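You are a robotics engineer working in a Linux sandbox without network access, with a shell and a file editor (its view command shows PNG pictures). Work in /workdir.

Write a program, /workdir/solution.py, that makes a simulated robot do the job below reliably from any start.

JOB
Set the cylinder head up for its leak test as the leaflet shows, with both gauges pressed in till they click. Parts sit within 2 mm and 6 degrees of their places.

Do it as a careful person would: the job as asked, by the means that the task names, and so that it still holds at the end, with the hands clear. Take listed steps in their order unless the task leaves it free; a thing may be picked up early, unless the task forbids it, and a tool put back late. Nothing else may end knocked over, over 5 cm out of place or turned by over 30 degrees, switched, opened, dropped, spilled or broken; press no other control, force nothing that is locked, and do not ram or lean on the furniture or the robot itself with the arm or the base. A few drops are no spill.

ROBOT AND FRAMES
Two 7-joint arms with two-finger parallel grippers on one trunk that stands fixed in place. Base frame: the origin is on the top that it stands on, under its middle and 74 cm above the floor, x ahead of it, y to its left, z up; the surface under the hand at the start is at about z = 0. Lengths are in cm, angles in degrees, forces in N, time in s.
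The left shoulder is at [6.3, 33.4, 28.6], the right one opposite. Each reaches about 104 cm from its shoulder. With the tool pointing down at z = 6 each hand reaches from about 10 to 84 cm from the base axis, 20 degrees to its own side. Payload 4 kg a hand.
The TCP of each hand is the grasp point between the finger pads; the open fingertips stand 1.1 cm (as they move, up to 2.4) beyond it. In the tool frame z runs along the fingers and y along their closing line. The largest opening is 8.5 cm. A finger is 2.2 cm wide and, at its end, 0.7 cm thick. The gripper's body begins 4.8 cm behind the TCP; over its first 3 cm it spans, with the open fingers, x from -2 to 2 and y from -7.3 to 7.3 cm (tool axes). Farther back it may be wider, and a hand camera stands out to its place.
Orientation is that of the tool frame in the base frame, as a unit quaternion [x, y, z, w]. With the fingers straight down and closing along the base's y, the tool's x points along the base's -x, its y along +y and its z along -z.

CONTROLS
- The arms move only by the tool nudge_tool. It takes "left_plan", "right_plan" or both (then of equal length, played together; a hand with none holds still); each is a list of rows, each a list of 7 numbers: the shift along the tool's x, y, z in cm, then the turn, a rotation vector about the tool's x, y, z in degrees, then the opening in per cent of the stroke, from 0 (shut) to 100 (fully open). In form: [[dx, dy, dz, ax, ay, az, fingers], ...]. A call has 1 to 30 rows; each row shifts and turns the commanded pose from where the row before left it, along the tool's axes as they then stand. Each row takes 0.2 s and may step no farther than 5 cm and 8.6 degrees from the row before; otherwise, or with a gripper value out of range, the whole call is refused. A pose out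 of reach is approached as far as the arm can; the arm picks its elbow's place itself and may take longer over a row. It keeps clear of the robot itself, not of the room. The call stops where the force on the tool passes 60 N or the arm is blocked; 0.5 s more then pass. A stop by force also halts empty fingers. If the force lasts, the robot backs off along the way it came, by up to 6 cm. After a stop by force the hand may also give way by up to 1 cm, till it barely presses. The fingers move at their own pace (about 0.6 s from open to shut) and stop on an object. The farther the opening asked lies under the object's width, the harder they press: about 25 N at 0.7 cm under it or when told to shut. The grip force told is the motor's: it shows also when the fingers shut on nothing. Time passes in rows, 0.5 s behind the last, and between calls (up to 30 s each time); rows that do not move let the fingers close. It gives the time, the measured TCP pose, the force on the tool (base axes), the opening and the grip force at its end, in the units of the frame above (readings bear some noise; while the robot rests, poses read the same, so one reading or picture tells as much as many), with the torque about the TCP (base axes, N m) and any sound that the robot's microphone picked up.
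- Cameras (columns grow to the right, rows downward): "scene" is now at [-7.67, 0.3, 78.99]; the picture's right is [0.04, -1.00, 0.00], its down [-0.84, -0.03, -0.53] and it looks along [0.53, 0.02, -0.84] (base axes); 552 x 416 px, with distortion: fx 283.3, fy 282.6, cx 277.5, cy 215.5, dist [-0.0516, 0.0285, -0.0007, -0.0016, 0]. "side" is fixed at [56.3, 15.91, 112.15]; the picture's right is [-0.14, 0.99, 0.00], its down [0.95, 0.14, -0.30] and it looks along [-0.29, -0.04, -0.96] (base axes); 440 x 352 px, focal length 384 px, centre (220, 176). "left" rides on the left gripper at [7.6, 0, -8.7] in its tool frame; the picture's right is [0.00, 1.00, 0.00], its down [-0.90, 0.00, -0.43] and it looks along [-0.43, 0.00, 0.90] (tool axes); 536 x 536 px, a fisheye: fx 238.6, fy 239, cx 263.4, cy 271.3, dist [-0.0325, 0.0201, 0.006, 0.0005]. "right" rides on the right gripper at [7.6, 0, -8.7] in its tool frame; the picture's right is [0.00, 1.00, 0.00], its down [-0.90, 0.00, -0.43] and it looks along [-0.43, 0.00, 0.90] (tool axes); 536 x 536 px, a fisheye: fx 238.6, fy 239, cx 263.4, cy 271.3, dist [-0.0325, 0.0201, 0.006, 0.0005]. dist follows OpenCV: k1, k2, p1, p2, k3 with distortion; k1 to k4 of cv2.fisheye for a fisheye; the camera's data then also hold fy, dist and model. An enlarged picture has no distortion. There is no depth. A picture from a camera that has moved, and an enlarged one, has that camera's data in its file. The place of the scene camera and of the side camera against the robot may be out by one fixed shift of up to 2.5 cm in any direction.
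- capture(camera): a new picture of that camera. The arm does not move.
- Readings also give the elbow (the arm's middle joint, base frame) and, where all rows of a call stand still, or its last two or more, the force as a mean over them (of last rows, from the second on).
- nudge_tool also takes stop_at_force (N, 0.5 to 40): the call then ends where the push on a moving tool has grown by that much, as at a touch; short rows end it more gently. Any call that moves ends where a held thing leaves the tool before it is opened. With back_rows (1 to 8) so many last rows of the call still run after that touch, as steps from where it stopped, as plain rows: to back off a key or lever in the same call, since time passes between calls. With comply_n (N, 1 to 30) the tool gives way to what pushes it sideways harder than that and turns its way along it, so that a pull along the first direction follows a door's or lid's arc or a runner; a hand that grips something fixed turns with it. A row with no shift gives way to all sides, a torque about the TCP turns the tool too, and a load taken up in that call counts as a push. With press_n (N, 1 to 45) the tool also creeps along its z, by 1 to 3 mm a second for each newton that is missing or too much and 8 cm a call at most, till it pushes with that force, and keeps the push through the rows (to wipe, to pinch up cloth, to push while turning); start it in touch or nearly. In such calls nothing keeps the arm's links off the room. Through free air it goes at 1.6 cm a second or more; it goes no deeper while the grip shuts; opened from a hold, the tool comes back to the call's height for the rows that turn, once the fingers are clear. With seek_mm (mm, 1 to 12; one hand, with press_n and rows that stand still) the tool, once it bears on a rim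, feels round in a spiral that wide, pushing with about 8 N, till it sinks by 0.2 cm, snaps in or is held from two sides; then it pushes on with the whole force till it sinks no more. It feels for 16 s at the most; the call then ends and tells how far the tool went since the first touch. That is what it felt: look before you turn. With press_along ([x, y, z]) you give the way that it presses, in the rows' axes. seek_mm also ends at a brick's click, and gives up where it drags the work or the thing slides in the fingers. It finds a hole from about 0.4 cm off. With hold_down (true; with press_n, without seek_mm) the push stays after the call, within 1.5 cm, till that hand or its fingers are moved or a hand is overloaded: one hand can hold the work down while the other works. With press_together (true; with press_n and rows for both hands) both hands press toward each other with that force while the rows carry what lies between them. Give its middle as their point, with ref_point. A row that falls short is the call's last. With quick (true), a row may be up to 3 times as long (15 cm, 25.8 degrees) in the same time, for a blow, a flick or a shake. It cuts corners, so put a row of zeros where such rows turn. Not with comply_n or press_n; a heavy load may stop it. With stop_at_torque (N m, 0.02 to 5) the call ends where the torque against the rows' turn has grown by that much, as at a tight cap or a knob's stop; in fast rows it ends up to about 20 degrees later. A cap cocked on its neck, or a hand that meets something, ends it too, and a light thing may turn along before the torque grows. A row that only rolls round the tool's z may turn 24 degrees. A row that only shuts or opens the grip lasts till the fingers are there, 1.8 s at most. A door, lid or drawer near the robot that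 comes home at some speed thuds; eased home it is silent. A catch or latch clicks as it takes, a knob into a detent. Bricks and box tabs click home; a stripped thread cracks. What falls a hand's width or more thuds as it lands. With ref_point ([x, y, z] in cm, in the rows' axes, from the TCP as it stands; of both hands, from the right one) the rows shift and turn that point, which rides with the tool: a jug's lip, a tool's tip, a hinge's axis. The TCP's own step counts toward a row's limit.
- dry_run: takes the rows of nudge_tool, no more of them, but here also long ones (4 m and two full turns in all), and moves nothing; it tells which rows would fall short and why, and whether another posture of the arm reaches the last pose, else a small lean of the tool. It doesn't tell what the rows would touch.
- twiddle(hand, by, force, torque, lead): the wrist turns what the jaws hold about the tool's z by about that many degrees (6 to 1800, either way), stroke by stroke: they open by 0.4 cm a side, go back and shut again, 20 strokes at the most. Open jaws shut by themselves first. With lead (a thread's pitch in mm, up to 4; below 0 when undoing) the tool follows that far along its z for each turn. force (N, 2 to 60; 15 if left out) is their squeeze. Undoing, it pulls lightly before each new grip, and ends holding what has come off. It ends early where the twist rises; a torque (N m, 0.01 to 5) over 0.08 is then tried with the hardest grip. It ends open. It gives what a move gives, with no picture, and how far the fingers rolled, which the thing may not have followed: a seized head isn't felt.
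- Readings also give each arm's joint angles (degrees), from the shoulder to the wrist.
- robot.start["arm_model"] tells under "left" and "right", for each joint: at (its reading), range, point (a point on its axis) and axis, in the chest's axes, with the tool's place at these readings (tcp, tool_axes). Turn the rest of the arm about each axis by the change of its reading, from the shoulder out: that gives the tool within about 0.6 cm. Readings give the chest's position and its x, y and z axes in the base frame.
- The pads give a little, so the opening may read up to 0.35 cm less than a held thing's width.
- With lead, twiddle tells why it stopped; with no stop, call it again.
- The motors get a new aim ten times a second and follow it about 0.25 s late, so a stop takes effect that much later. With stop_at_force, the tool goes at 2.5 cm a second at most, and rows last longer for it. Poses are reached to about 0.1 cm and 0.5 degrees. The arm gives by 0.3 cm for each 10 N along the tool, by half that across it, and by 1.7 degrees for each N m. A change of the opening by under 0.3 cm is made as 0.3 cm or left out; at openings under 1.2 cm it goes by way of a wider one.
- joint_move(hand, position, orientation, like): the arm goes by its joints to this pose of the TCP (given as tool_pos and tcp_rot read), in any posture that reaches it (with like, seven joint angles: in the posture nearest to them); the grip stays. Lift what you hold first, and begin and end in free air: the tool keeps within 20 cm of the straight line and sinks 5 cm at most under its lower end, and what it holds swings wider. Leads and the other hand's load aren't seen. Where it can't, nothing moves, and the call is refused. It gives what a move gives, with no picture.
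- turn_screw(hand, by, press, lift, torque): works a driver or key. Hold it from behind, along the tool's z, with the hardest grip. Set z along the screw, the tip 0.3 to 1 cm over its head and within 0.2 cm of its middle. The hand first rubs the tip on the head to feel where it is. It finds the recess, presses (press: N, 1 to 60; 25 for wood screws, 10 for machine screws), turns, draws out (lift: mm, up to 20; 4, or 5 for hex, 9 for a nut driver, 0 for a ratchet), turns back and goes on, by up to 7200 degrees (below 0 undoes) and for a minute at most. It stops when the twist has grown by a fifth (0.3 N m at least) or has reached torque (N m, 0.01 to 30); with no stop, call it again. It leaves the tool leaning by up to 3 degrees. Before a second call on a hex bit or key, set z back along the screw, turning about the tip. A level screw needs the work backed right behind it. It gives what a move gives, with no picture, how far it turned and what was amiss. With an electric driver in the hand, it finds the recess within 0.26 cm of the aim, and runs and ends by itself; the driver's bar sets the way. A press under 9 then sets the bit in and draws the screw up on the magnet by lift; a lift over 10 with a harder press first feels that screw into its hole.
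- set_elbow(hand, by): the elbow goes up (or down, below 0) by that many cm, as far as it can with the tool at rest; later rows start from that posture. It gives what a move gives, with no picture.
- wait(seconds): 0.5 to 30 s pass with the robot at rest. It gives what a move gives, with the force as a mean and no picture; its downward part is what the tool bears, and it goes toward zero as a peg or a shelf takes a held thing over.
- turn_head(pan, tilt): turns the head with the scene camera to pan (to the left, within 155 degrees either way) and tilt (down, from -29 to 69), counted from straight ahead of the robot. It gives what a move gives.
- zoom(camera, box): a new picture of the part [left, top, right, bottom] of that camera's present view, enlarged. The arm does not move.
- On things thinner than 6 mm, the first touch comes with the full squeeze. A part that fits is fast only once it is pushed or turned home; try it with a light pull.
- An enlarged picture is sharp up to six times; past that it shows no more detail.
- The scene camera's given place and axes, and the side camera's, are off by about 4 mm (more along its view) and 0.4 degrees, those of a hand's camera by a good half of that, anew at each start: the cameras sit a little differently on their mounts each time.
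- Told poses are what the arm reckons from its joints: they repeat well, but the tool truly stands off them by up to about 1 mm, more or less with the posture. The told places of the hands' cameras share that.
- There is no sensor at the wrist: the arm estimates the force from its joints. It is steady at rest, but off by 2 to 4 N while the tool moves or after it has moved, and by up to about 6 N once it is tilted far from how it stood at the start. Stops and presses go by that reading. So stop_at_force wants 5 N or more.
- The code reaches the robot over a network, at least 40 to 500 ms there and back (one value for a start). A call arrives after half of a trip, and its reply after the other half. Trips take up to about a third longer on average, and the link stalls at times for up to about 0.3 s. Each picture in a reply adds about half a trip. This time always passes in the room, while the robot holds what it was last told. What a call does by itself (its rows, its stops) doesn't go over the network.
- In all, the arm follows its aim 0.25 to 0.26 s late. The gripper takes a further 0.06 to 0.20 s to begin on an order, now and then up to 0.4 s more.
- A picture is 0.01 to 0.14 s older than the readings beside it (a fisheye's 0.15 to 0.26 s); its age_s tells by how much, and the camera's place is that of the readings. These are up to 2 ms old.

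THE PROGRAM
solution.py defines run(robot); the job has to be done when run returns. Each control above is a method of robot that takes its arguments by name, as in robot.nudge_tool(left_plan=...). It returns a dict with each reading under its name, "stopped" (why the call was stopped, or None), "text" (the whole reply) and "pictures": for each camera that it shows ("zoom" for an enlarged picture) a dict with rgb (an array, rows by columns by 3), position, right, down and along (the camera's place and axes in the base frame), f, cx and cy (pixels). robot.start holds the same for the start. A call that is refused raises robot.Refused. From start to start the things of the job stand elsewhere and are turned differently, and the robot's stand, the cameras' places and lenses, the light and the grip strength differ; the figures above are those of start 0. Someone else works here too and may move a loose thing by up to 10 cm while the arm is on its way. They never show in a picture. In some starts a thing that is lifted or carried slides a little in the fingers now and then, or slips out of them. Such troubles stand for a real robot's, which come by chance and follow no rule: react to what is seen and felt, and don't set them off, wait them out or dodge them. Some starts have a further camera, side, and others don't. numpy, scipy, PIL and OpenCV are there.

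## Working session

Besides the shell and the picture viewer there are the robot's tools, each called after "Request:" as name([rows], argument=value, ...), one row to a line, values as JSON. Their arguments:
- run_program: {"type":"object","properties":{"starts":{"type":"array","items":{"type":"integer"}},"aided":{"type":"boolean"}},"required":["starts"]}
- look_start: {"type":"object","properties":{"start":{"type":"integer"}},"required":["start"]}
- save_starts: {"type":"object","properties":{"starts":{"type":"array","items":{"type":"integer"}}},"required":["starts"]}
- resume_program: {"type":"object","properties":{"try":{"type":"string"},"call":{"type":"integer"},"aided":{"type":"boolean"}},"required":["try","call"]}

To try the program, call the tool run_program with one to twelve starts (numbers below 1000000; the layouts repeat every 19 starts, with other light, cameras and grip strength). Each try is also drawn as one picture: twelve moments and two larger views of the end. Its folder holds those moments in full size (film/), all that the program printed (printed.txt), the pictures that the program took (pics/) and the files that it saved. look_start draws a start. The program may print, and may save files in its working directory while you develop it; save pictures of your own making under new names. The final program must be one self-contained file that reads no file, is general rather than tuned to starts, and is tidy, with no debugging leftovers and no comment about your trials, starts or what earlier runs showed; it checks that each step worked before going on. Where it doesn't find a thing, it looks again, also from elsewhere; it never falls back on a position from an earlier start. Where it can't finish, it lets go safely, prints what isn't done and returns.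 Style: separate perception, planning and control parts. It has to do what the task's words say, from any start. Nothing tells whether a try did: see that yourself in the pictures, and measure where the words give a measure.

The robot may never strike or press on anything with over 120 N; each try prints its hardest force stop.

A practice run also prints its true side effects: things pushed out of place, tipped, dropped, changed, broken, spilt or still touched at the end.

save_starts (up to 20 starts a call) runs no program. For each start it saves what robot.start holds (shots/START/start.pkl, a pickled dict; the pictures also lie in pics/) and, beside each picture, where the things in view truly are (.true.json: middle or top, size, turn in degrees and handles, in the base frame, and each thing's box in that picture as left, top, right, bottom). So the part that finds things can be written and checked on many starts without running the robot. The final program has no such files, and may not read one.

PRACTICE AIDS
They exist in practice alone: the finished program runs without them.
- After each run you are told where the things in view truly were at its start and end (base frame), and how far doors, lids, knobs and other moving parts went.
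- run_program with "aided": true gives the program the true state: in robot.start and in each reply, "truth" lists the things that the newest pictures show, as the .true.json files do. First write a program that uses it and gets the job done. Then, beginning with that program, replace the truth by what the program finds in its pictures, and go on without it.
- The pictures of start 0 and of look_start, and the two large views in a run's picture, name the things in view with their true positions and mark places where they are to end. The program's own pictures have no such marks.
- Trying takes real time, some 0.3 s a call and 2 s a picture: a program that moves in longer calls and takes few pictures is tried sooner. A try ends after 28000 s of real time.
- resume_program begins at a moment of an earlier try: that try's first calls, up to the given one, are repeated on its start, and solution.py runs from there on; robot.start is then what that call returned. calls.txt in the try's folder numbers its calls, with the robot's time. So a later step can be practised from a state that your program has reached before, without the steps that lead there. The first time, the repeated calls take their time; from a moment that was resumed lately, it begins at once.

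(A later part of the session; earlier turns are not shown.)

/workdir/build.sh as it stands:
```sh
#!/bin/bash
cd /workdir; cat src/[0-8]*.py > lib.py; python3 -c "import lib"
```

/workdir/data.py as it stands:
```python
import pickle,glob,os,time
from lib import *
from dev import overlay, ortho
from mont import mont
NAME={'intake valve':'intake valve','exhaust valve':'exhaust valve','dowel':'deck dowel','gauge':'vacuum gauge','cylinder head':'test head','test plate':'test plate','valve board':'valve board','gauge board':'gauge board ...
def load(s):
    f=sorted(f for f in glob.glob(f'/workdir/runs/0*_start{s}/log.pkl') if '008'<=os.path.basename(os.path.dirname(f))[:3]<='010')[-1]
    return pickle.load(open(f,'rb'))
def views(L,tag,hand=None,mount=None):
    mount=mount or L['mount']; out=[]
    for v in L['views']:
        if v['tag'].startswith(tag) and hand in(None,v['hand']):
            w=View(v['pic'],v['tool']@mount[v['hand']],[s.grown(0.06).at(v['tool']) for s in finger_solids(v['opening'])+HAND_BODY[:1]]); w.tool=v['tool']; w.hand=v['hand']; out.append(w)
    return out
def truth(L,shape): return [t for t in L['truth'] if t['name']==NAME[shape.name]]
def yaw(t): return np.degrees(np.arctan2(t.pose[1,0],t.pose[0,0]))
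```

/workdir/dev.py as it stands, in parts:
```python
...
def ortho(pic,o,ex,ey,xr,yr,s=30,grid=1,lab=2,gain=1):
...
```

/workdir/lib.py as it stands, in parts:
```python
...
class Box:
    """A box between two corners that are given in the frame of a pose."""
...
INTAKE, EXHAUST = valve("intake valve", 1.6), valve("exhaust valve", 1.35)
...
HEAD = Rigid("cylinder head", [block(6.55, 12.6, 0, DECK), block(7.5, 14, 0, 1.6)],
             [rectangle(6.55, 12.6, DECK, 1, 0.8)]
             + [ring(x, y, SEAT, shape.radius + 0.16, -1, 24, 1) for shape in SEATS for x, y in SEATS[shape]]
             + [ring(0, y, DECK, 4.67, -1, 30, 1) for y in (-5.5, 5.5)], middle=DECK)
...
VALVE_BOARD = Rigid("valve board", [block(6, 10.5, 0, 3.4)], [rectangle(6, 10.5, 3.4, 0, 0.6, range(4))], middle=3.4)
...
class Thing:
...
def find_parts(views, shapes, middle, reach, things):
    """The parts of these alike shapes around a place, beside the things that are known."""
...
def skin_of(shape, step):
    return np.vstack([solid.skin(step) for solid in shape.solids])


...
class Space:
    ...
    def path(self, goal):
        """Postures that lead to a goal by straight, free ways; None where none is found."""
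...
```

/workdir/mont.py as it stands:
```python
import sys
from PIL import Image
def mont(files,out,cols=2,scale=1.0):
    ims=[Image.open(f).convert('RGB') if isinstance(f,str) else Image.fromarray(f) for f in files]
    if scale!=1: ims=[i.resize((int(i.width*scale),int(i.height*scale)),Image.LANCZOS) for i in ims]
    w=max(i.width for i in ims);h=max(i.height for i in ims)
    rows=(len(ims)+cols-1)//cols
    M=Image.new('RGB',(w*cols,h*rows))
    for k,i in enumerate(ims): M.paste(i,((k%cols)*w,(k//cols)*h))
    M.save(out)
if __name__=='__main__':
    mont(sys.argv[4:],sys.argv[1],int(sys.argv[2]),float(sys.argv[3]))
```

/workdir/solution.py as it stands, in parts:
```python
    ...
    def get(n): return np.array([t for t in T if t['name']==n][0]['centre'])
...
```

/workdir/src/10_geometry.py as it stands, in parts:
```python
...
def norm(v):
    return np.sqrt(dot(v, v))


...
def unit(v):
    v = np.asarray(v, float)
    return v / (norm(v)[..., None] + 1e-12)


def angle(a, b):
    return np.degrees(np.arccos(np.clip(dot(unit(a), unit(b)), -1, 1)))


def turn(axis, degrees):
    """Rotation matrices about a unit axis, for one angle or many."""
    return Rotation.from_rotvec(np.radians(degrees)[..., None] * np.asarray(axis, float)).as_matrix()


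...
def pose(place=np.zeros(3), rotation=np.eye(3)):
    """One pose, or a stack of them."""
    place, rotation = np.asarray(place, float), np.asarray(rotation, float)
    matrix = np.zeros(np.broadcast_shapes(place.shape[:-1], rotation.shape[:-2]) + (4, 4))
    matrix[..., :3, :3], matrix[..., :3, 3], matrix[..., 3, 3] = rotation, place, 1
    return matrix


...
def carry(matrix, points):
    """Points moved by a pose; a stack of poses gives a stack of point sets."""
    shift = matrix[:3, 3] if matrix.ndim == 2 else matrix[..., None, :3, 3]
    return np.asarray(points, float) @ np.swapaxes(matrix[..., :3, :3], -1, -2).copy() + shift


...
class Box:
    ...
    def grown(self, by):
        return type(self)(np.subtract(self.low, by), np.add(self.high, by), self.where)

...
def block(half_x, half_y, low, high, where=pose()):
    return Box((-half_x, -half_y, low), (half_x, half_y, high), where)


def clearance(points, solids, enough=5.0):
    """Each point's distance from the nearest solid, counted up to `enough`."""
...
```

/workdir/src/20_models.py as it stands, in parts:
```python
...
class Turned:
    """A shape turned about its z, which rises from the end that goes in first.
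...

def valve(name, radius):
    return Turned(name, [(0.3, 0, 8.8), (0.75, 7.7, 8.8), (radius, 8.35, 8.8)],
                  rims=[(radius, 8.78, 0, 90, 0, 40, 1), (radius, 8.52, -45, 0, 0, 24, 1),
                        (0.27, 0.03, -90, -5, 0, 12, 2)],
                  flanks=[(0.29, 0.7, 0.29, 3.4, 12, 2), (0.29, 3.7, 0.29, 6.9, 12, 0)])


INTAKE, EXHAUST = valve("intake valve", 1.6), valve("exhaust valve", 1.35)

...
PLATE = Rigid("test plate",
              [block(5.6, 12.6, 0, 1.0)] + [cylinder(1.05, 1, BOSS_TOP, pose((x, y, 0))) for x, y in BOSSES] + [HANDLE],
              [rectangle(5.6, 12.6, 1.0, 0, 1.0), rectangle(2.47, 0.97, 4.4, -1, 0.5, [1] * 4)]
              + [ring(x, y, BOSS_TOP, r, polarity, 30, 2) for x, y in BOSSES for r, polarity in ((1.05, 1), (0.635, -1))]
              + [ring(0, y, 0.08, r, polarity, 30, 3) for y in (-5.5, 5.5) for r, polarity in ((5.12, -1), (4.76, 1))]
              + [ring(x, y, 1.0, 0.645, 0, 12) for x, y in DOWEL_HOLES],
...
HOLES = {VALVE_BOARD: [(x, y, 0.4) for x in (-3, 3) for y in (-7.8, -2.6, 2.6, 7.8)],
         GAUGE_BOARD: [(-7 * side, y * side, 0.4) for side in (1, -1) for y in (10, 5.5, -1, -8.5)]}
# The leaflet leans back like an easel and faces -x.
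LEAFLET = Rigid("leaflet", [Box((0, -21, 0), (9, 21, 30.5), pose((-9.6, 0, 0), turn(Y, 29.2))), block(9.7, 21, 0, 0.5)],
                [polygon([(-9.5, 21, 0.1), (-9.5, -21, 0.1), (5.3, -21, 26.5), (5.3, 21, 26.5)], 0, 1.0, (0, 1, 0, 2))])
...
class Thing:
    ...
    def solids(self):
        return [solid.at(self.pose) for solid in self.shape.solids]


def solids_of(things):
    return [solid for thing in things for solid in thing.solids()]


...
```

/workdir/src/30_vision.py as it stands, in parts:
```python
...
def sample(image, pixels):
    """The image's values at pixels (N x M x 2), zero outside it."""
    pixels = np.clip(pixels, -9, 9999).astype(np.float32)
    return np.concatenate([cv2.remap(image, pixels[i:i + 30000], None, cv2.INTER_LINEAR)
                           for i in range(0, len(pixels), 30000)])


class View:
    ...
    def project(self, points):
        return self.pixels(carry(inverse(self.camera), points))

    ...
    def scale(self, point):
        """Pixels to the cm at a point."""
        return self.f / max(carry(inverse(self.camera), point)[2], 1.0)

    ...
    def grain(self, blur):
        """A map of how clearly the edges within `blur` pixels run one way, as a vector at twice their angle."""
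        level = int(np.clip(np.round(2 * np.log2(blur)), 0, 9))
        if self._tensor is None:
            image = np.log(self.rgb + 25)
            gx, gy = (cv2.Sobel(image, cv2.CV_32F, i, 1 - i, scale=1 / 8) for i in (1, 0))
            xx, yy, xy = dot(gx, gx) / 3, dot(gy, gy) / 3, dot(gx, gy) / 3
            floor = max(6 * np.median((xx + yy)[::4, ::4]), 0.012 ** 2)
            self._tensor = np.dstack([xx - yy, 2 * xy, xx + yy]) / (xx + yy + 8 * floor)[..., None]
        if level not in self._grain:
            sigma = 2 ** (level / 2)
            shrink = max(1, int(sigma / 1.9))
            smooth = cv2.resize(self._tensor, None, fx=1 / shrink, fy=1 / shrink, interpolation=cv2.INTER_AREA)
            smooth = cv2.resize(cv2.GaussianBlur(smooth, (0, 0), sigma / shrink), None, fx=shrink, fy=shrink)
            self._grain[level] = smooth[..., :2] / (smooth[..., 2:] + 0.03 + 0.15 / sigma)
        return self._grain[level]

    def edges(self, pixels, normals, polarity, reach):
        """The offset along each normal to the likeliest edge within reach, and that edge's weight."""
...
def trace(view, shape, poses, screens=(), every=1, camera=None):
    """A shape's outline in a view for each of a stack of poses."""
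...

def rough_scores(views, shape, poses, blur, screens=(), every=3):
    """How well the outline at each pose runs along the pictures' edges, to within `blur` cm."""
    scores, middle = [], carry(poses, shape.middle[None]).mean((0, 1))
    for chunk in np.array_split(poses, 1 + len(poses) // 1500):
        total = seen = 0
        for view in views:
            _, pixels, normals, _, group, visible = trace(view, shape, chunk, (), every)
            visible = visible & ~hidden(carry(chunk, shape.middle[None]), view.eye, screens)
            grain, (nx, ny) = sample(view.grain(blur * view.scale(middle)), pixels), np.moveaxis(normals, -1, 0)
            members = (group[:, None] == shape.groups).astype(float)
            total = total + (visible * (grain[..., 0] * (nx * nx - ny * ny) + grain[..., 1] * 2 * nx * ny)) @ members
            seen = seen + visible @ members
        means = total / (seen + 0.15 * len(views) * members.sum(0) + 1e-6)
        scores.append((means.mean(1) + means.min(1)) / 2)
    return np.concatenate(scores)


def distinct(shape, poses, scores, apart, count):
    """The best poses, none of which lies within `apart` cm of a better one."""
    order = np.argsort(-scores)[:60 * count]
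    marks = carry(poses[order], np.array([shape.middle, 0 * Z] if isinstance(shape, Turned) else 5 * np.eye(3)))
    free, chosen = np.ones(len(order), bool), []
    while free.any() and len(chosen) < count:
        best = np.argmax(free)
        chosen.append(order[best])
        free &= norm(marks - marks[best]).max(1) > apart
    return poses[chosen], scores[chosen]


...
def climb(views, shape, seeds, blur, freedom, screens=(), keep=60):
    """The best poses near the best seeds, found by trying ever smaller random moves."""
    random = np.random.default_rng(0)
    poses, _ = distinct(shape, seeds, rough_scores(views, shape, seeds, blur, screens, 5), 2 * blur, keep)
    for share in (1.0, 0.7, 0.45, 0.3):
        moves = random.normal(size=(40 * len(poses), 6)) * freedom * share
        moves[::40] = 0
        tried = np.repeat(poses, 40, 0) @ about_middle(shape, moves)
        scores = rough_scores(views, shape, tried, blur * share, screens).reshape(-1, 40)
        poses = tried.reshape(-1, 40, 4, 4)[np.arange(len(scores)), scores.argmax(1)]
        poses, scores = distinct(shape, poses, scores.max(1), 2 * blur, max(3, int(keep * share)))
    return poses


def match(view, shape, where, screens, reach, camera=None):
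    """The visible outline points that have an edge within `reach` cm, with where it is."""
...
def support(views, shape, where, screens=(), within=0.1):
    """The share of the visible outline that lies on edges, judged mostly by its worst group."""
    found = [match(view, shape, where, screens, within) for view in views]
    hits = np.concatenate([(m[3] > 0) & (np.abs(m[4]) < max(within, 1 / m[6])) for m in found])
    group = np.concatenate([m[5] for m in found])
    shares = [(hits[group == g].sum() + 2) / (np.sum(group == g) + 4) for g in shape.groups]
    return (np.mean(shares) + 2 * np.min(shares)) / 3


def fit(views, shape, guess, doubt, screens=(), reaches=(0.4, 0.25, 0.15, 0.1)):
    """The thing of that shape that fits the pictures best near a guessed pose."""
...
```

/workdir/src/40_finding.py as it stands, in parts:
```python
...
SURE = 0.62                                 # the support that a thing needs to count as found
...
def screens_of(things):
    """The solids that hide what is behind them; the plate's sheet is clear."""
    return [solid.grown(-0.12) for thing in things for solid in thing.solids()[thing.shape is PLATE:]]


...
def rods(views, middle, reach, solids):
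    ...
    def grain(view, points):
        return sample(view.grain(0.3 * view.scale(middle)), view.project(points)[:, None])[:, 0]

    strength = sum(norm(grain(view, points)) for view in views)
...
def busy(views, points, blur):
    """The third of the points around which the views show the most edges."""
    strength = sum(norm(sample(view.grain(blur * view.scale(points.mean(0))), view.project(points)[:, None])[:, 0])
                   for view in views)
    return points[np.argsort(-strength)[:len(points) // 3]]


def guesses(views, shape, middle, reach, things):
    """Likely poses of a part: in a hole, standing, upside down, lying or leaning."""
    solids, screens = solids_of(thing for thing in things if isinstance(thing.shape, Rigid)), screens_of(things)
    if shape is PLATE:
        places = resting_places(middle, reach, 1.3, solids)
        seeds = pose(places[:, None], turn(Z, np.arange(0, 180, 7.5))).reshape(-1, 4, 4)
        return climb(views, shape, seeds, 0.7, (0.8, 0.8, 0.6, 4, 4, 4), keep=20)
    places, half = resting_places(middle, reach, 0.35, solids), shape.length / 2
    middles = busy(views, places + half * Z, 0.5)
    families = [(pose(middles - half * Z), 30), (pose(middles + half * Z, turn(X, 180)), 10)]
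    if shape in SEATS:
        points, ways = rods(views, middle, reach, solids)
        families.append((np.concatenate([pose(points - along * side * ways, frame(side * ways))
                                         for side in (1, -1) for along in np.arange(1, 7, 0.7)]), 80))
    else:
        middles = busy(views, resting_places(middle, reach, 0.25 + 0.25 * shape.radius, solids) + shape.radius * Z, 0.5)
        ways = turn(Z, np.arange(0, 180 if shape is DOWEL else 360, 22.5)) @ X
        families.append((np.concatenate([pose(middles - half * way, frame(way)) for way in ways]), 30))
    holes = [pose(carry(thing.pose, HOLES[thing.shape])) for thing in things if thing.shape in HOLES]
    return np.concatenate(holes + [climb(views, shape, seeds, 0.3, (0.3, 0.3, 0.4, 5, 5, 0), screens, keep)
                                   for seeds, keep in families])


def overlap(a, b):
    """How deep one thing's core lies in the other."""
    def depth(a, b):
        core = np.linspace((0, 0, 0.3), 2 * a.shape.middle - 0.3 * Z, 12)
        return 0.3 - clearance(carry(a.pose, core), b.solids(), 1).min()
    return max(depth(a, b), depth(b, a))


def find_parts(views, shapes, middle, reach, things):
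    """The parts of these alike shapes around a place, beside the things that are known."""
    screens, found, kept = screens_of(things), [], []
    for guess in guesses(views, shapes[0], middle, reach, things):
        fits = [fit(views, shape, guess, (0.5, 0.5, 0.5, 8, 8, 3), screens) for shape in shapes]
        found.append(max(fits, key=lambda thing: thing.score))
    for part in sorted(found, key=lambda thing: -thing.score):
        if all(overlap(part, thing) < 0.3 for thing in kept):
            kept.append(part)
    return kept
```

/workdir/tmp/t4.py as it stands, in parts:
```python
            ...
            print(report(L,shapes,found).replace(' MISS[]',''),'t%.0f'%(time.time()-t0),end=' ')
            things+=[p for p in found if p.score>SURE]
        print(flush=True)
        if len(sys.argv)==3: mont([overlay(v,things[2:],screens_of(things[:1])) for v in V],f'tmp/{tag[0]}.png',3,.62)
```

```bash
cd /workdir && export OMP_NUM_THREADS=1; python3 tmp/t4.py vg $(seq 0 9) > tmp/o1 & python3 tmp/t4.py vg $(seq 10 18) > tmp/o2; wait; grep -h valve tmp/o1 tmp/o2; grep -h gauge tmp/o1 tmp/o2
```

```text
0 valve 0.82 [ 0.03 -0.05] -0.0 t2 intak: 0.84 0.79 0.77 0.76 0.72 0.71 0.66 0.63 false 0.67@[54, 26, 5]/121 0.61@[53, 25, 3]/114 t6 
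1 valve 0.82 [-0.15 -0.13] 0.2 t2 intak: 0.92(0.24,0) 0.87 0.79 0.78 0.74 0.72(0.24,3) 0.63 0.52(0.24,1) false 0.54@[47, 42, 5]/14 0.50@[22, 28, 5]/12 t6 
2 valve 0.81 [0.09 0.03] -0.0 t1 intak: 0.84 0.81(0.24,4) 0.79 0.78 0.73 0.72 0.71 MISS[([22.9, 49.6, 3.4], 68)] false 0.63@[23, 46, 2]/75 0.52@[47, 37, 2]/85 t7 
3 valve 0.79 [0.1  0.02] -0.1 t2 intak: 0.84 0.82 0.79 0.77 0.72 0.68 0.57 MISS[([21.6, 44.7, 4.4], 4)] false 0.69@[41, 24, 3]/95 0.54@[41, 25, 5]/95 t7 
4 valve 0.87 [ 0.11 -0.  ] -0.0 t1 intak: 0.89 0.87 0.78(0.20,1) 0.73(0.40,3) 0.70 0.69 0.67 0.52 false 0.66@[48, 13, 5]/94 0.65@[49, 22, 5]/96 t7 
5 valve 0.87 [ 0.12 -0.02] 0.0 t1 intak: 0.90 0.85 0.78 0.71 0.69 0.65 0.38(0.41,4) MISS[([14.5, 22.3, 0.8], 83)] false 0.62@[53, 28, 3]/114 0.61@[53, 29, 5]/93 t6 
6 valve 0.87 [ 0.02 -0.05] -0.0 t2 intak: 0.92 0.86 0.80 0.71 0.68 0.65(0.23,2) 0.65 0.64 false 0.61@[46, 37, 3]/85 0.56@[46, 39, 5]/176 t7 
7 valve 0.83 [-0.12  0.04] 0.4 t2 intak: 0.80(0.33,4) 0.76 0.74 0.71(0.24,1) 0.64 0.60KIND(0.26,2) 0.59(0.22,1) 0.54 false 0.66@[48, 11, 5]/92 0.64@[47, 20, 2]/99 t6 
8 valve 0.79 [0.04 0.01] 0.6 t1 intak: 0.83 0.82 0.68 0.67 0.66 0.65 0.61 0.43 false 0.62@[49, 20, 5]/90 0.61@[48, 19, 3]/108 t6 
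9 valve 0.87 [-0.04 -0.05] -0.3 t1 intak: 0.91 0.80 0.75 0.70 0.64(0.28,3) 0.59 0.52 MISS[([34.0, 40.6, 0.8], 83)] false 0.56@[47, 19, 3]/107 0.47@[33, 17, 1]/74 t7 
10 valve 0.83 [ 0.11 -0.05] 0.0 t2 intak: 0.91 0.77 0.73 0.72 0.66 0.65 0.60 MISS[([30.5, 39.7, 4.4], 4)] false 0.62@[47, 21, 3]/87 0.59@[48, 22, 5]/90 t7 
11 valve 0.81 [ 0.09 -0.09] -0.1 t1 intak: 0.88 0.85 0.84 0.76 0.72 0.69 0.55 MISS[([15.7, 28.9, 0.9], 81)] false 0.69@[16, 29, 1]/84 0.62@[44, 32, 5]/93 t6 
12 valve 0.83 [-0.   -0.08] -0.3 t1 intak: 0.86 0.81 0.77 0.67 0.67 0.66 0.66 0.58KIND false 0.56@[45, 30, 5]/94 0.52@[45, 30, 6]/86 t8 
13 valve 0.88 [-0.04 -0.12] -0.1 t1 intak: 0.94 0.85 0.80 0.79 0.70 0.66 0.62 0.55 false 0.56@[29, 18, 2]/88 0.53@[47, 24, 4]/75 t8 
14 valve 0.87 [ 0.04 -0.05] 0.3 t1 intak: 0.86 0.79 0.75 0.70 0.67 0.66 0.60 0.55 false 0.54@[54, 14, 5]/154 0.51@[53, 19, 3]/114 t7 
15 valve 0.84 [-0.05 -0.17] -0.4 t2 intak: 0.92 0.87 0.79 0.68 0.68 0.67 0.67 0.59 false 0.61@[54, 29, 6]/90 0.59@[54, 29, 5]/90 t6 
16 valve 0.80 [-0.08 -0.19] -0.5 t2 intak: 0.71(0.24,0) 0.68 0.57(0.30,3) 0.55 0.55 0.53 0.50(0.22,1) 0.39 false 0.54@[53, 26, 5]/94 0.51@[37, 23, 2]/89 t7 
17 valve 0.86 [-0.07  0.03] -0.3 t1 intak: 0.79 0.76(0.21,1) 0.70 0.68 0.63 0.63 0.59 0.46 false 0.60@[42, 27, 5]/100 0.55@[41, 27, 3]/88 t7 
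18 valve 0.87 [-0.02 -0.17] -0.0 t1 intak: 0.79(0.21,0) 0.79 0.77 0.68 0.65 0.58 0.46 MISS[([33.0, 23.3, 4.4], 3)] false 0.68@[55, 30, 5]/101 0.54@[54, 29, 3]/117 t6 
0 gauge 0.92 [ 0.04 -0.01] -0.1 t2 test : 0.57 false 0.11@[53, -16, 0]/3 t3 gauge: 0.98 0.96 false 0.50@[31, 26, 3]/0 0.50@[31, 31, 3]/0 t6 dowel: 0.93 0.89 false 0.50@[31, 26, 2]/0 0.50@[31, 31, 2]/0 t5 
1 gauge 0.94 [-0.06 -0.04] -0.2 t2 test : 0.54 false  t3 gauge: 0.94 0.93 false 0.50@[24, 37, 3]/0 0.50@[23, 42, 3]/0 t6 dowel: 0.84(0.23,1) 0.76 false 0.60@[42, -23, 3]/15 0.53@[34, 3, 2]/94 t5 
2 gauge 0.97 [0.   0.02] -0.5 t2 test : 0.48 false 0.12@[29, -27, 2]/4 t3 gauge: 0.97 0.96 false 0.50@[23, 31, 3]/0 0.50@[24, 36, 3]/0 t5 dowel: 0.94 0.92 false 0.66@[35, -26, 3]/11 0.61@[35, -13, 3]/169 t6 
3 gauge 0.89 [0.03 0.04] -0.3 t2 test : 0.47 false 0.10@[23, -39, 2]/3 t3 gauge: 0.95 0.93 false 0.50@[21, 26, 3]/0 0.50@[21, 31, 3]/0 t5 dowel: 0.89 0.88 false 0.68@[32, -31, 3]/167 0.50@[21, 26, 2]/0 t5 
4 gauge 0.79 [-0.02  0.06] -0.4 t2 test : 0.52 false 0.10@[37, -41, 1]/5 t3 gauge: 0.96 0.96 false 0.50@[24, 21, 3]/0 0.50@[24, 27, 3]/0 t5 dowel: 0.89 0.85 false 0.60@[43, -41, 2]/11 0.53@[34, -13, 3]/168 t5 
5 gauge 0.87 [-0.16  0.07] -0.3 t2 test : 0.49 false 0.08@[57, -28, 1]/2 0.07@[39, -21, 1]/15 t3 gauge: 0.91(0.16,3) 0.91(0.21,1) false 0.50@[31, 26, 3]/0 0.50@[31, 31, 3]/0 t4 dowel: 0.83 0.79 false 0.50@[44, -24, 3]/12 0.50@[31, 26, 2]/0 t5 
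6 gauge 0.96 [-0.02  0.02] 0.1 t1 test : 0.59 false  t3 gauge: 0.97 0.95 false 0.50@[24, 34, 3]/0 0.50@[25, 39, 3]/0 t4 dowel: 0.89 MISS[([32.1, -36.3, 1.3], 0)] false 0.66@[36, -15, 3]/165 0.56@[34, -2, 2]/100 t5 
7 gauge 0.80 [-0.2   0.07] -0.1 t2 test : 0.49 false  t3 gauge: 0.95 0.95 false 0.50@[27, 19, 3]/0 0.50@[28, 25, 3]/0 t5 dowel: 0.86(0.25,1) 0.82(0.21,2) false 0.51@[47, -15, 1]/91 0.51@[43, -27, 2]/4 t5 
8 gauge 0.86 [-0.03  0.14] 0.3 t2 test : 0.57 false 0.12@[30, -30, 1]/11 t3 gauge: 0.92 0.83 false 0.50@[26, 22, 3]/0 0.50@[27, 27, 3]/0 t5 dowel: 0.85 0.84 false 0.61@[34, -12, 1]/96 0.55@[36, -28, 3]/172 t5 
9 gauge 0.89 [0.02 0.03] 0.3 t2 test : 0.61 false 0.10@[51, -30, 0]/6 t3 gauge: 0.94 0.93 false 0.50@[25, 23, 3]/0 0.50@[25, 28, 3]/0 t4 dowel: 0.92 0.92 false 0.50@[25, 23, 2]/0 0.50@[25, 28, 2]/0 t4 
10 gauge 0.97 [0.07 0.07] -0.1 t2 test : 0.48 false 0.14@[30, -23, 1]/15 0.12@[30, -39, 2]/9 t3 gauge: 0.96 0.96 false 0.50@[26, 21, 3]/0 0.50@[26, 26, 3]/0 t4 dowel: 0.89 MISS[([25.3, -46.0, 1.3], 0)] false 0.68@[35, -38, 3]/172 0.61@[36, -25, 3]/164 t5 
11 gauge 0.92 [-0.15 -0.01] -0.6 t2 test : 0.52 false  t3 gauge: 0.98 0.92(0.27,1) false 0.50@[21, 26, 3]/0 0.50@[21, 31, 3]/0 t5 dowel: 0.93 0.88 false 0.69@[29, -32, 3]/174 0.50@[21, 26, 2]/0 t5 
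12 gauge 0.96 [-0.05 -0.06] -0.1 t2 test : 0.49 false 0.11@[25, -37, 2]/9 t3 gauge: 0.98 0.96 false 0.50@[21, 26, 3]/0 0.50@[21, 31, 3]/0 t5 dowel: 0.91 0.91 false 0.63@[31, -23, 3]/170 0.50@[21, 26, 2]/0 t5 
13 gauge 0.97 [0.06 0.01] -0.1 t2 test : 0.49 false 0.11@[30, -39, 2]/8 t3 gauge: 0.96 0.94 false 0.50@[22, 21, 3]/0 0.50@[22, 26, 3]/0 t4 dowel: 0.89 MISS[([19.8, -38.7, 1.3], 0)] false 0.63@[36, -38, 3]/171 0.61@[36, -25, 3]/167 t5 
14 gauge 0.89 [-0.09  0.03] 0.0 t2 test : 0.55 false  t3 gauge: 0.98 0.95 false 0.50@[32, 26, 3]/0 0.50@[32, 31, 3]/0 t4 dowel: 0.93 0.81 false 0.63@[52, -15, 2]/82 0.51@[39, -38, 4]/18 t5 
15 gauge 0.90 [-0.06  0.03] 0.1 t2 test : 0.54 false  t3 gauge: 0.92 0.83(0.27,3) false 0.50@[31, 26, 3]/0 0.50@[31, 31, 3]/0 t4 dowel: 0.92 0.82 false 0.50@[31, 26, 2]/0 0.50@[31, 31, 2]/0 t4 
16 gauge 0.88 [-0.   -0.07] -0.2 t2 test : 0.53 false  t3 gauge: 0.94 0.90 false 0.50@[32, 26, 3]/0 0.50@[32, 31, 3]/0 t4 dowel: 0.90 0.87 false 0.64@[42, -30, 3]/10 0.63@[52, -9, 1]/79 t4 
17 gauge 0.88 [-0.07  0.06] -0.0 t2 test : 0.55 false 0.10@[43, -16, 1]/8 t3 gauge: 0.96 0.95 false 0.50@[21, 26, 3]/0 0.50@[21, 31, 3]/0 t4 dowel: 0.87 MISS[([24.9, -41.1, 1.3], 0)] false 0.59@[42, -8, 1]/100 0.50@[21, 26, 2]/0 t4 
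18 gauge 0.93 [ 0.04 -0.05] -0.5 t2 test : 0.54(0.20,0) false 0.11@[38, -33, 1]/15 t3 gauge: 0.93(0.22,1) 0.91 false 0.50@[31, 26, 3]/0 0.50@[31, 31, 3]/0 t4 dowel: 0.76 0.69 false 0.58@[43, -29, 3]/9 0.50@[31, 26, 2]/0 t5 
```

```bash
cd /workdir && cat > tmp/t5.py <<'E'
import sys; sys.path.insert(0,'/workdir')
from data import *
ims=[]
for s,tag,c in((6,'gauge',[32.1,-36.3,1.3]),(3,'valve',[21.6,44.7,4.4]),(9,'valve',[34,40.6,.8]),(5,'valve',[14.5,22.3,.8]),(2,'valve',[22.9,49.6,3.4])):
    L=load(s); D=pickle.load(open(f'tmp/fix{s}.pkl','rb')); V=views(L,tag,None,D['mount'])
    for v in V:
        u=v.project(np.array(c)); k=v.scale(np.array(c))/26
        ims.append(cv2.warpAffine(v.picture['rgb'],np.array([[k,0,u[0]-150*k],[0,k,u[1]-150*k]]),(300,300),flags=cv2.WARP_INVERSE_MAP|cv2.INTER_LINEAR))
mont(ims,'tmp/a.png',5)
L=load(15); D=pickle.load(open(f'tmp/fix15.pkl','rb')); V=views(L,'valve',None,D['mount']); things=[Thing(HEAD,D['head']),Thing(VALVE_BOARD,D['fix']['valve board'])]
P=[p for p in find_parts(V,(INTAKE,EXHAUST),np.array([24,39,0.]),8,things) if norm(p.middle-[22.7,39.3,.8])<1][0]
ims=[]
for v in V[:5]:
    side=unit(np.cross(P.axis,v.eye-P.middle)); pic=dict(v.picture,position=v.eye,right=v.camera[:3,0],down=v.camera[:3,1],along=v.camera[:3,2],cx=v.centre[0],cy=v.centre[1])
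    print(angle(P.axis,v.eye-carry(P.pose,8*Z)))
    ims.append(ortho(pic,P.pose[:3,3],P.axis,side,(5,9.5),(-2,2),s=80,grid=.5,lab=.5,gain=1.8))
mont(ims,'tmp/b.png',5)
E
python3 tmp/t5.py
```

```text
93.28971804430455
75.06626916504595
76.9657794503144
105.03245770592311
112.10047107375124
```

View /workdir/tmp/a.png

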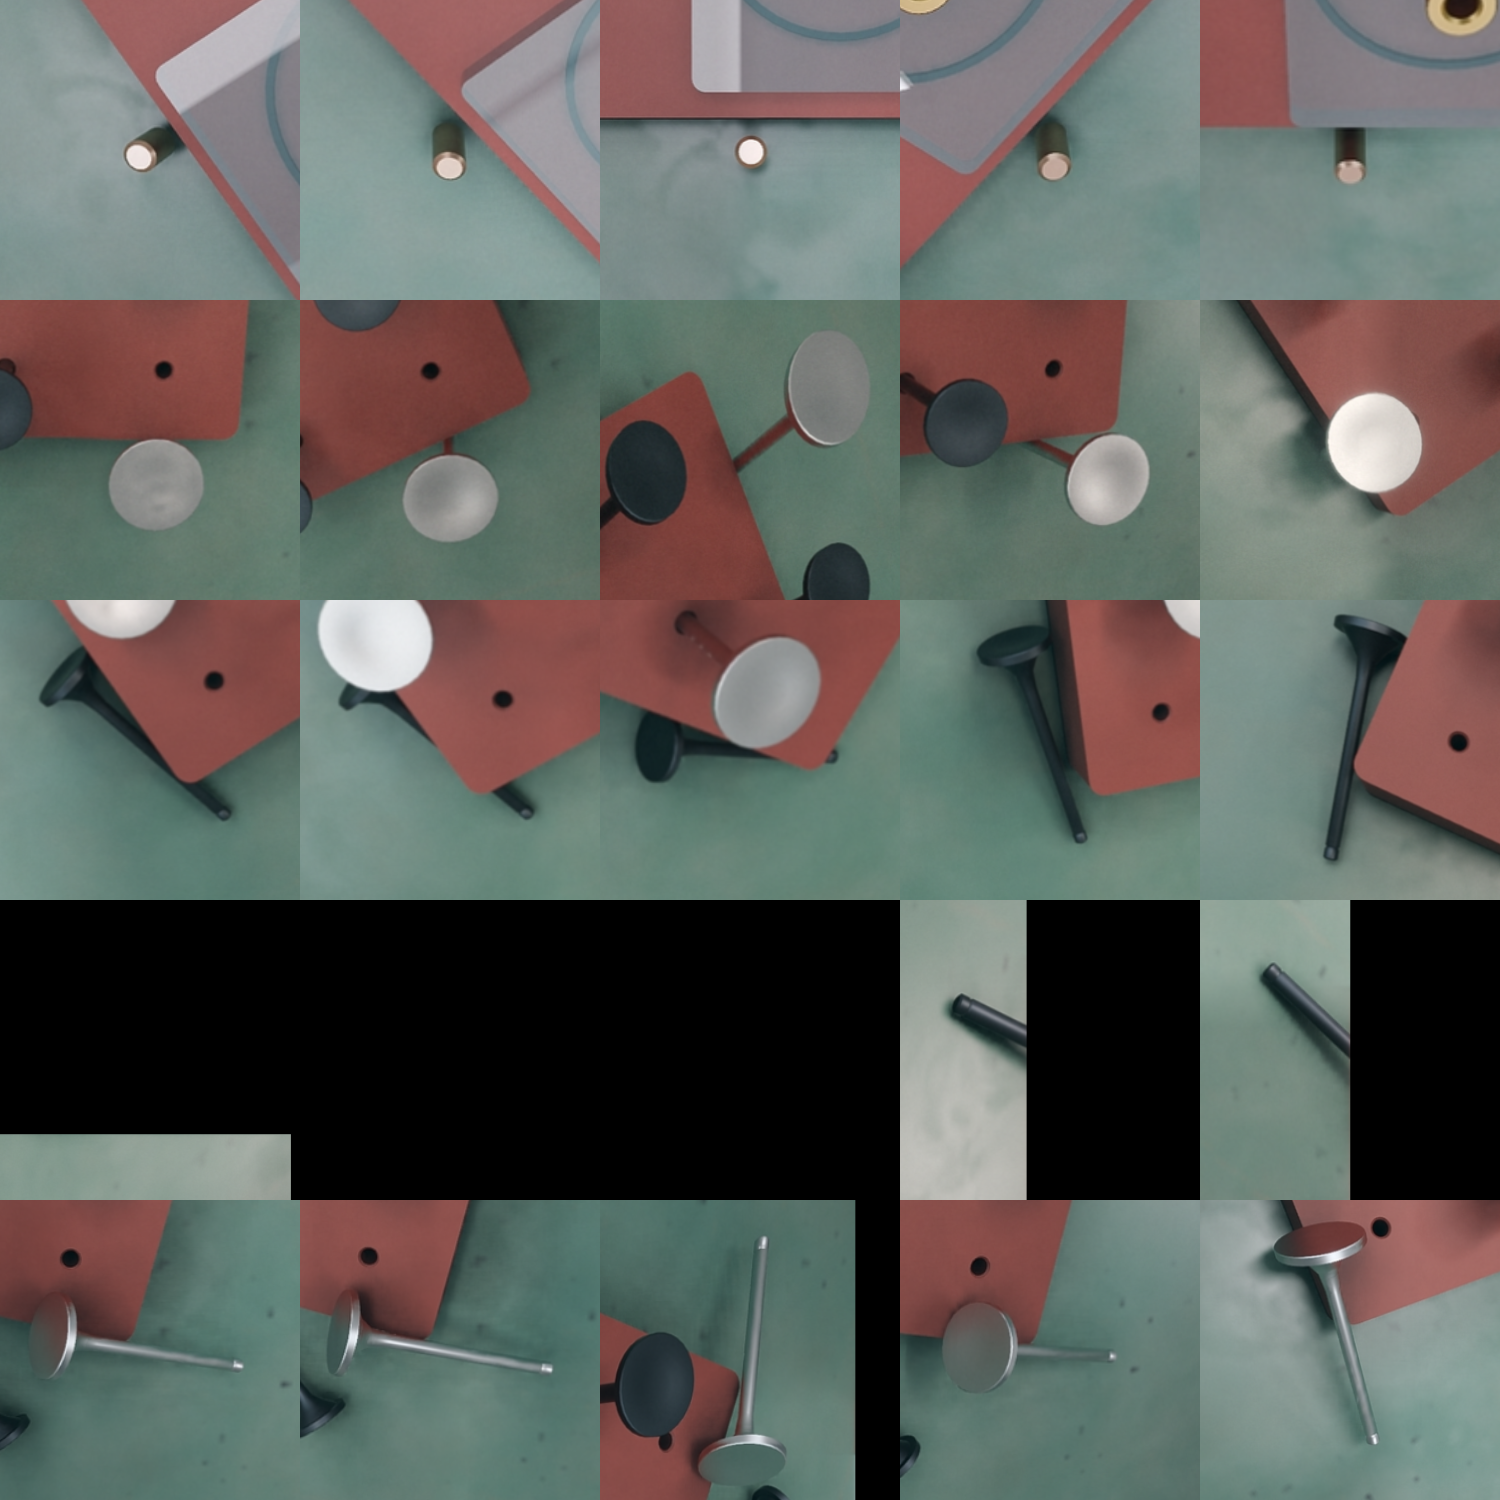

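View /workdir/tmp/b.png

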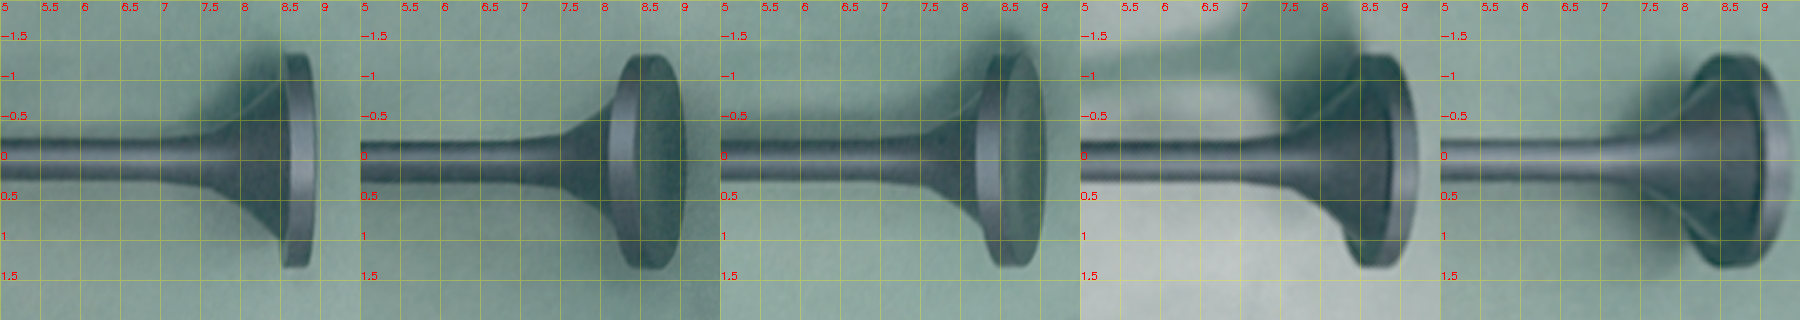

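```bash
cd /workdir && python3 - <<'E'
p='src/20_models.py'; s=open(p).read()
a=s.index('def valve('); b=s.index('INTAKE, EXHAUST =')
s=s[:a]+'''def valve(name, radius):
    return Turned(name, [(0.28, 0, 8.8), (0.7, 7.8, 8.8), (radius, 8.4, 8.8)],
                  rims=[(radius, 8.79, 0, 90, 0, 40, 1), (radius, 8.5, -90, 0, 0, 24, 1),
                        (0.25, 0.02, -90, -5, 0, 12, 2)],
                  flanks=[(0.265, 0.5, 0.265, 3.4, 12, 2), (0.265, 3.7, 0.265, 6.8, 12, 0)])


'''+s[b:]
open(p,'w').write(s)
p='src/30_vision.py'; s=open(p).read()
s=s.replace('''    shares = [(hits[group == g].sum() + 2) / (np.sum(group == g) + 4) for g in shape.groups]
    return (np.mean(shares) + 2 * np.min(shares)) / 3
''','''    overall = hits.sum() / (len(hits) + 12)
    shares = [(hits[group == g].sum() + 8 * overall) / (np.sum(group == g) + 8) for g in shape.groups]
    return (overall + np.min(shares)) / 2
''')
a=s.index('def rough_scores'); b=s.index('def distinct')
s=s[:a]+'''def rough_scores(views, shape, poses, blur, screens=(), every=3):
    """How well the outline at each pose runs along the pictures' edges, to within `blur` cm."""
    scores, middle = [], carry(poses, shape.middle[None]).mean((0, 1))
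    for chunk in np.array_split(poses, 1 + len(poses) // 1500):
        total = seen = 0
        for view in views:
            _, pixels, normals, _, group, visible = trace(view, shape, chunk, screens, every)
            grain, (nx, ny) = sample(view.grain(blur * view.scale(middle)), pixels), np.moveaxis(normals, -1, 0)
            members = (group[:, None] == shape.groups).astype(float)
            total = total + (visible * (grain[..., 0] * (nx * nx - ny * ny) + grain[..., 1] * 2 * nx * ny)) @ members
            seen = seen + visible @ members
        spare = 0.1 * len(views) * members.sum(0) + 1e-6
        overall = total.sum(1) / (seen + spare).sum(1)
        scores.append((overall + ((total + spare * overall[:, None]) / (seen + spare)).min(1)) / 2)
    return np.concatenate(scores)


'''+s[b:]
s=s.replace('''    poses, _ = distinct(shape, seeds, rough_scores(views, shape, seeds, blur, screens, 5), 2 * blur, keep)
''','''    poses = seeds[np.argsort(-rough_scores(views, shape, seeds, blur, (), 5))[:100 * keep]]
    poses, _ = distinct(shape, poses, rough_scores(views, shape, poses, blur, screens), 3 * blur, keep)
''')
s=s.replace("scores.max(1), 2 * blur, max","scores.max(1), 3 * blur, max")
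s=s.replace("order = np.argsort(-scores)[:60 * count]","order = np.argsort(-scores)")
open(p,'w').write(s)
p='src/40_finding.py'; s=open(p).read()
s=s.replace('''    return [solid.grown(-0.12) for thing in things for solid in thing.solids()[thing.shape is PLATE:]]
''','''    chosen = {PLATE: slice(1, None), HEAD: slice(None)}
    return [solid.grown(-0.12) for thing in things for solid in thing.solids()[chosen.get(thing.shape, slice(-1, None))]]
''')
s=s.replace('''    """The third of the points around which the views show the most edges."""
    strength = sum(norm(sample(view.grain(blur * view.scale(points.mean(0))), view.project(points)[:, None])[:, 0])
                   for view in views)
''','''    """The third of the points around which the views show the most edges."""
    strength = sum(sample(view.grain(blur * view.scale(points.mean(0))), view.project(points)[:, None])[:, 0, 2]
                   for view in views)
''')
s=s.replace("view.project(points)[:, None])[:, 0]\n","view.project(points)[:, None])[:, 0, :2]\n")
s=s.replace("middles = busy(views, places + half * Z, 0.5)","middles = busy(views, places + shape.length * Z, shape.radius) - half * Z")
s=s.replace("+ shape.radius * Z, 0.5)","+ shape.radius * Z,\n                       shape.radius)")
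a=s.index('def find_parts')
s=s[:a]+'''def possible(part, things):
    """Whether a part could be at rest there: not inside anything, and not far from what might bear it."""
    skin = carry(part.pose, skin_of(part.shape, 0.6))
    fixed = [thing for thing in things if isinstance(thing.shape, Rigid) and thing.shape is not LEAFLET]
    lowest = skin[:, 2].min()
    in_hole = any(norm(carry(thing.pose, HOLES[thing.shape]) - part.pose[:3, 3]).min() < 0.7
                  for thing in fixed if thing.shape in HOLES)
    nearest = clearance(skin, solids_of(fixed), 2).min()
    leaflet = clearance(skin, solids_of(thing for thing in things if thing.shape is LEAFLET), 2)
    return (lowest > -0.5 and np.median(leaflet) > 1.0 and (in_hole or nearest > -0.5 and min(lowest, nearest) < 0.7)
            and all(overlap(part, thing) < 0.4 for thing in things if isinstance(thing.shape, Turned)))


def find_parts(views, shapes, middle, reach, things):
    """The parts of these alike shapes around a place, beside the things that are known."""
    screens, found, kept = screens_of(things), [], []
    for guess in guesses(views, shapes[0], middle, reach, things):
        fits = [fit(views, shape, guess, (0.5, 0.5, 0.5, 8, 8, 3), screens) for shape in shapes]
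        found.append(max(fits, key=lambda thing: thing.score))
    for part in sorted(found, key=lambda thing: -thing.score):
        if part.score > 0.3 and possible(part, things + kept):
            kept.append(part)
    return kept
'''
open(p,'w').write(s)
p='src/30_vision.py'; s=open(p).read()
s=s.replace("self._grain[level] = smooth[..., :2] / (","self._grain[level] = smooth / (")
open(p,'w').write(s)
p='src/20_models.py'; s=open(p).read()
s=s.replace("[Box((0, -21, 0), (9, 21, 30.5), pose((-9.6, 0, 0), turn(Y, 29.2))), block(9.7, 21, 0, 0.5)]","[block(9.7, 21, 0, 0.5), Box((0, -21, 0), (9, 21, 30.5), pose((-9.6, 0, 0), turn(Y, 29.2)))]")
open(p,'w').write(s)
s=open('tmp/t4.py').read()
s=s.replace("            things+=[p for p in found if p.score>SURE]\n","""            if os.environ.get('G'):
                for p in found[:9]:
                    ms=[match(v,p.shape,p.pose,screens_of(things),.1) for v in V]; h=np.concatenate([(m[3]>0)&(abs(m[4])<.1) for m in ms]); g=np.concatenate([m[5] for m in ms])
                    print('\\n  ',p.shape.name,p.middle.round(1),'%.2f'%p.score,[(int(h[g==k].sum()),int((g==k).sum())) for k in p.shape.groups],end='')
            things+=[p for p in found if p.score>.45][:{'in':8,'te':1}.get(shapes[0].name[:2],2)]
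""")
open('tmp/t4.py','w').write(s)
E
./build.sh; export OMP_NUM_THREADS=1; G=1 python3 tmp/t4.py v 16 >tmp/o1 &  G=1 python3 tmp/t4.py g 6; wait; cat tmp/o1
```

```text
6 gauge 0.97 [-0.02  0.02] 0.1 t2 test : 0.69 false 0.69@[35, -21, 2]/0 t3 
   test plate [ 35.5 -21.5   2.4] 0.69 [(466, 480), (58, 120), (576, 600), (432, 535)]
   test plate [ 35.5 -21.5   2.4] 0.69 [(466, 480), (58, 120), (576, 600), (432, 535)]gauge: 0.97 0.95 false  t4 
   gauge [ 24.5 -22.5   2.7] 0.97 [(352, 360), (151, 151)]
   gauge [ 19.9 -33.5   2.3] 0.95 [(342, 352), (156, 163)]dowel: 0.89 0.85 false 0.81@[18, -35, 1]/5 0.54@[25, -21, 2]/94 t4 
   dowel [34.8 -6.5  1.3] 0.89 [(216, 245), (119, 120)]
   dowel [ 32.1 -36.4   1.2] 0.85 [(204, 234), (104, 120)]
   dowel [ 18.4 -34.9   1.4] 0.81 [(20, 22), (24, 24)]
   dowel [ 24.6 -21.5   2. ] 0.54 [(32, 50), (9, 16)]
   dowel [ 24.1 -23.9   2.6] 0.52 [(33, 61), (18, 27)]
   dowel [ 25.8 -23.1   2.4] 0.45 [(41, 90), (26, 50)]
16 valve 0.81 [-0.08 -0.19] -0.5 t2 intak: 0.77 0.73(0.23,1) 0.73(0.21,1) 0.65(0.25,0) 0.63(0.24,2) 0.61 0.60(0.24,1) 0.54 false  t7 
   exhaust valve [31.7 36.1  4.9] 0.77 [(55, 78), (226, 253), (18, 24)]
   exhaust valve [38.  31.2  4.9] 0.73 [(51, 76), (211, 253), (21, 24)]
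   exhaust valve [37.3 41.6  4.8] 0.73 [(64, 74), (209, 255), (19, 30)]
   intake valve [42.  25.7  1. ] 0.65 [(72, 87), (152, 219), (63, 104)]
   exhaust valve [32.3 25.7  4.9] 0.63 [(46, 70), (228, 255), (12, 30)]
   intake valve [31.9 30.9  4.9] 0.61 [(38, 62), (218, 253), (9, 24)]
   intake valve [41.3 37.7  3.5] 0.60 [(100, 120), (136, 247), (103, 145)]
   intake valve [31.3 41.2  4.9] 0.54 [(41, 62), (214, 255), (5, 24)]
```

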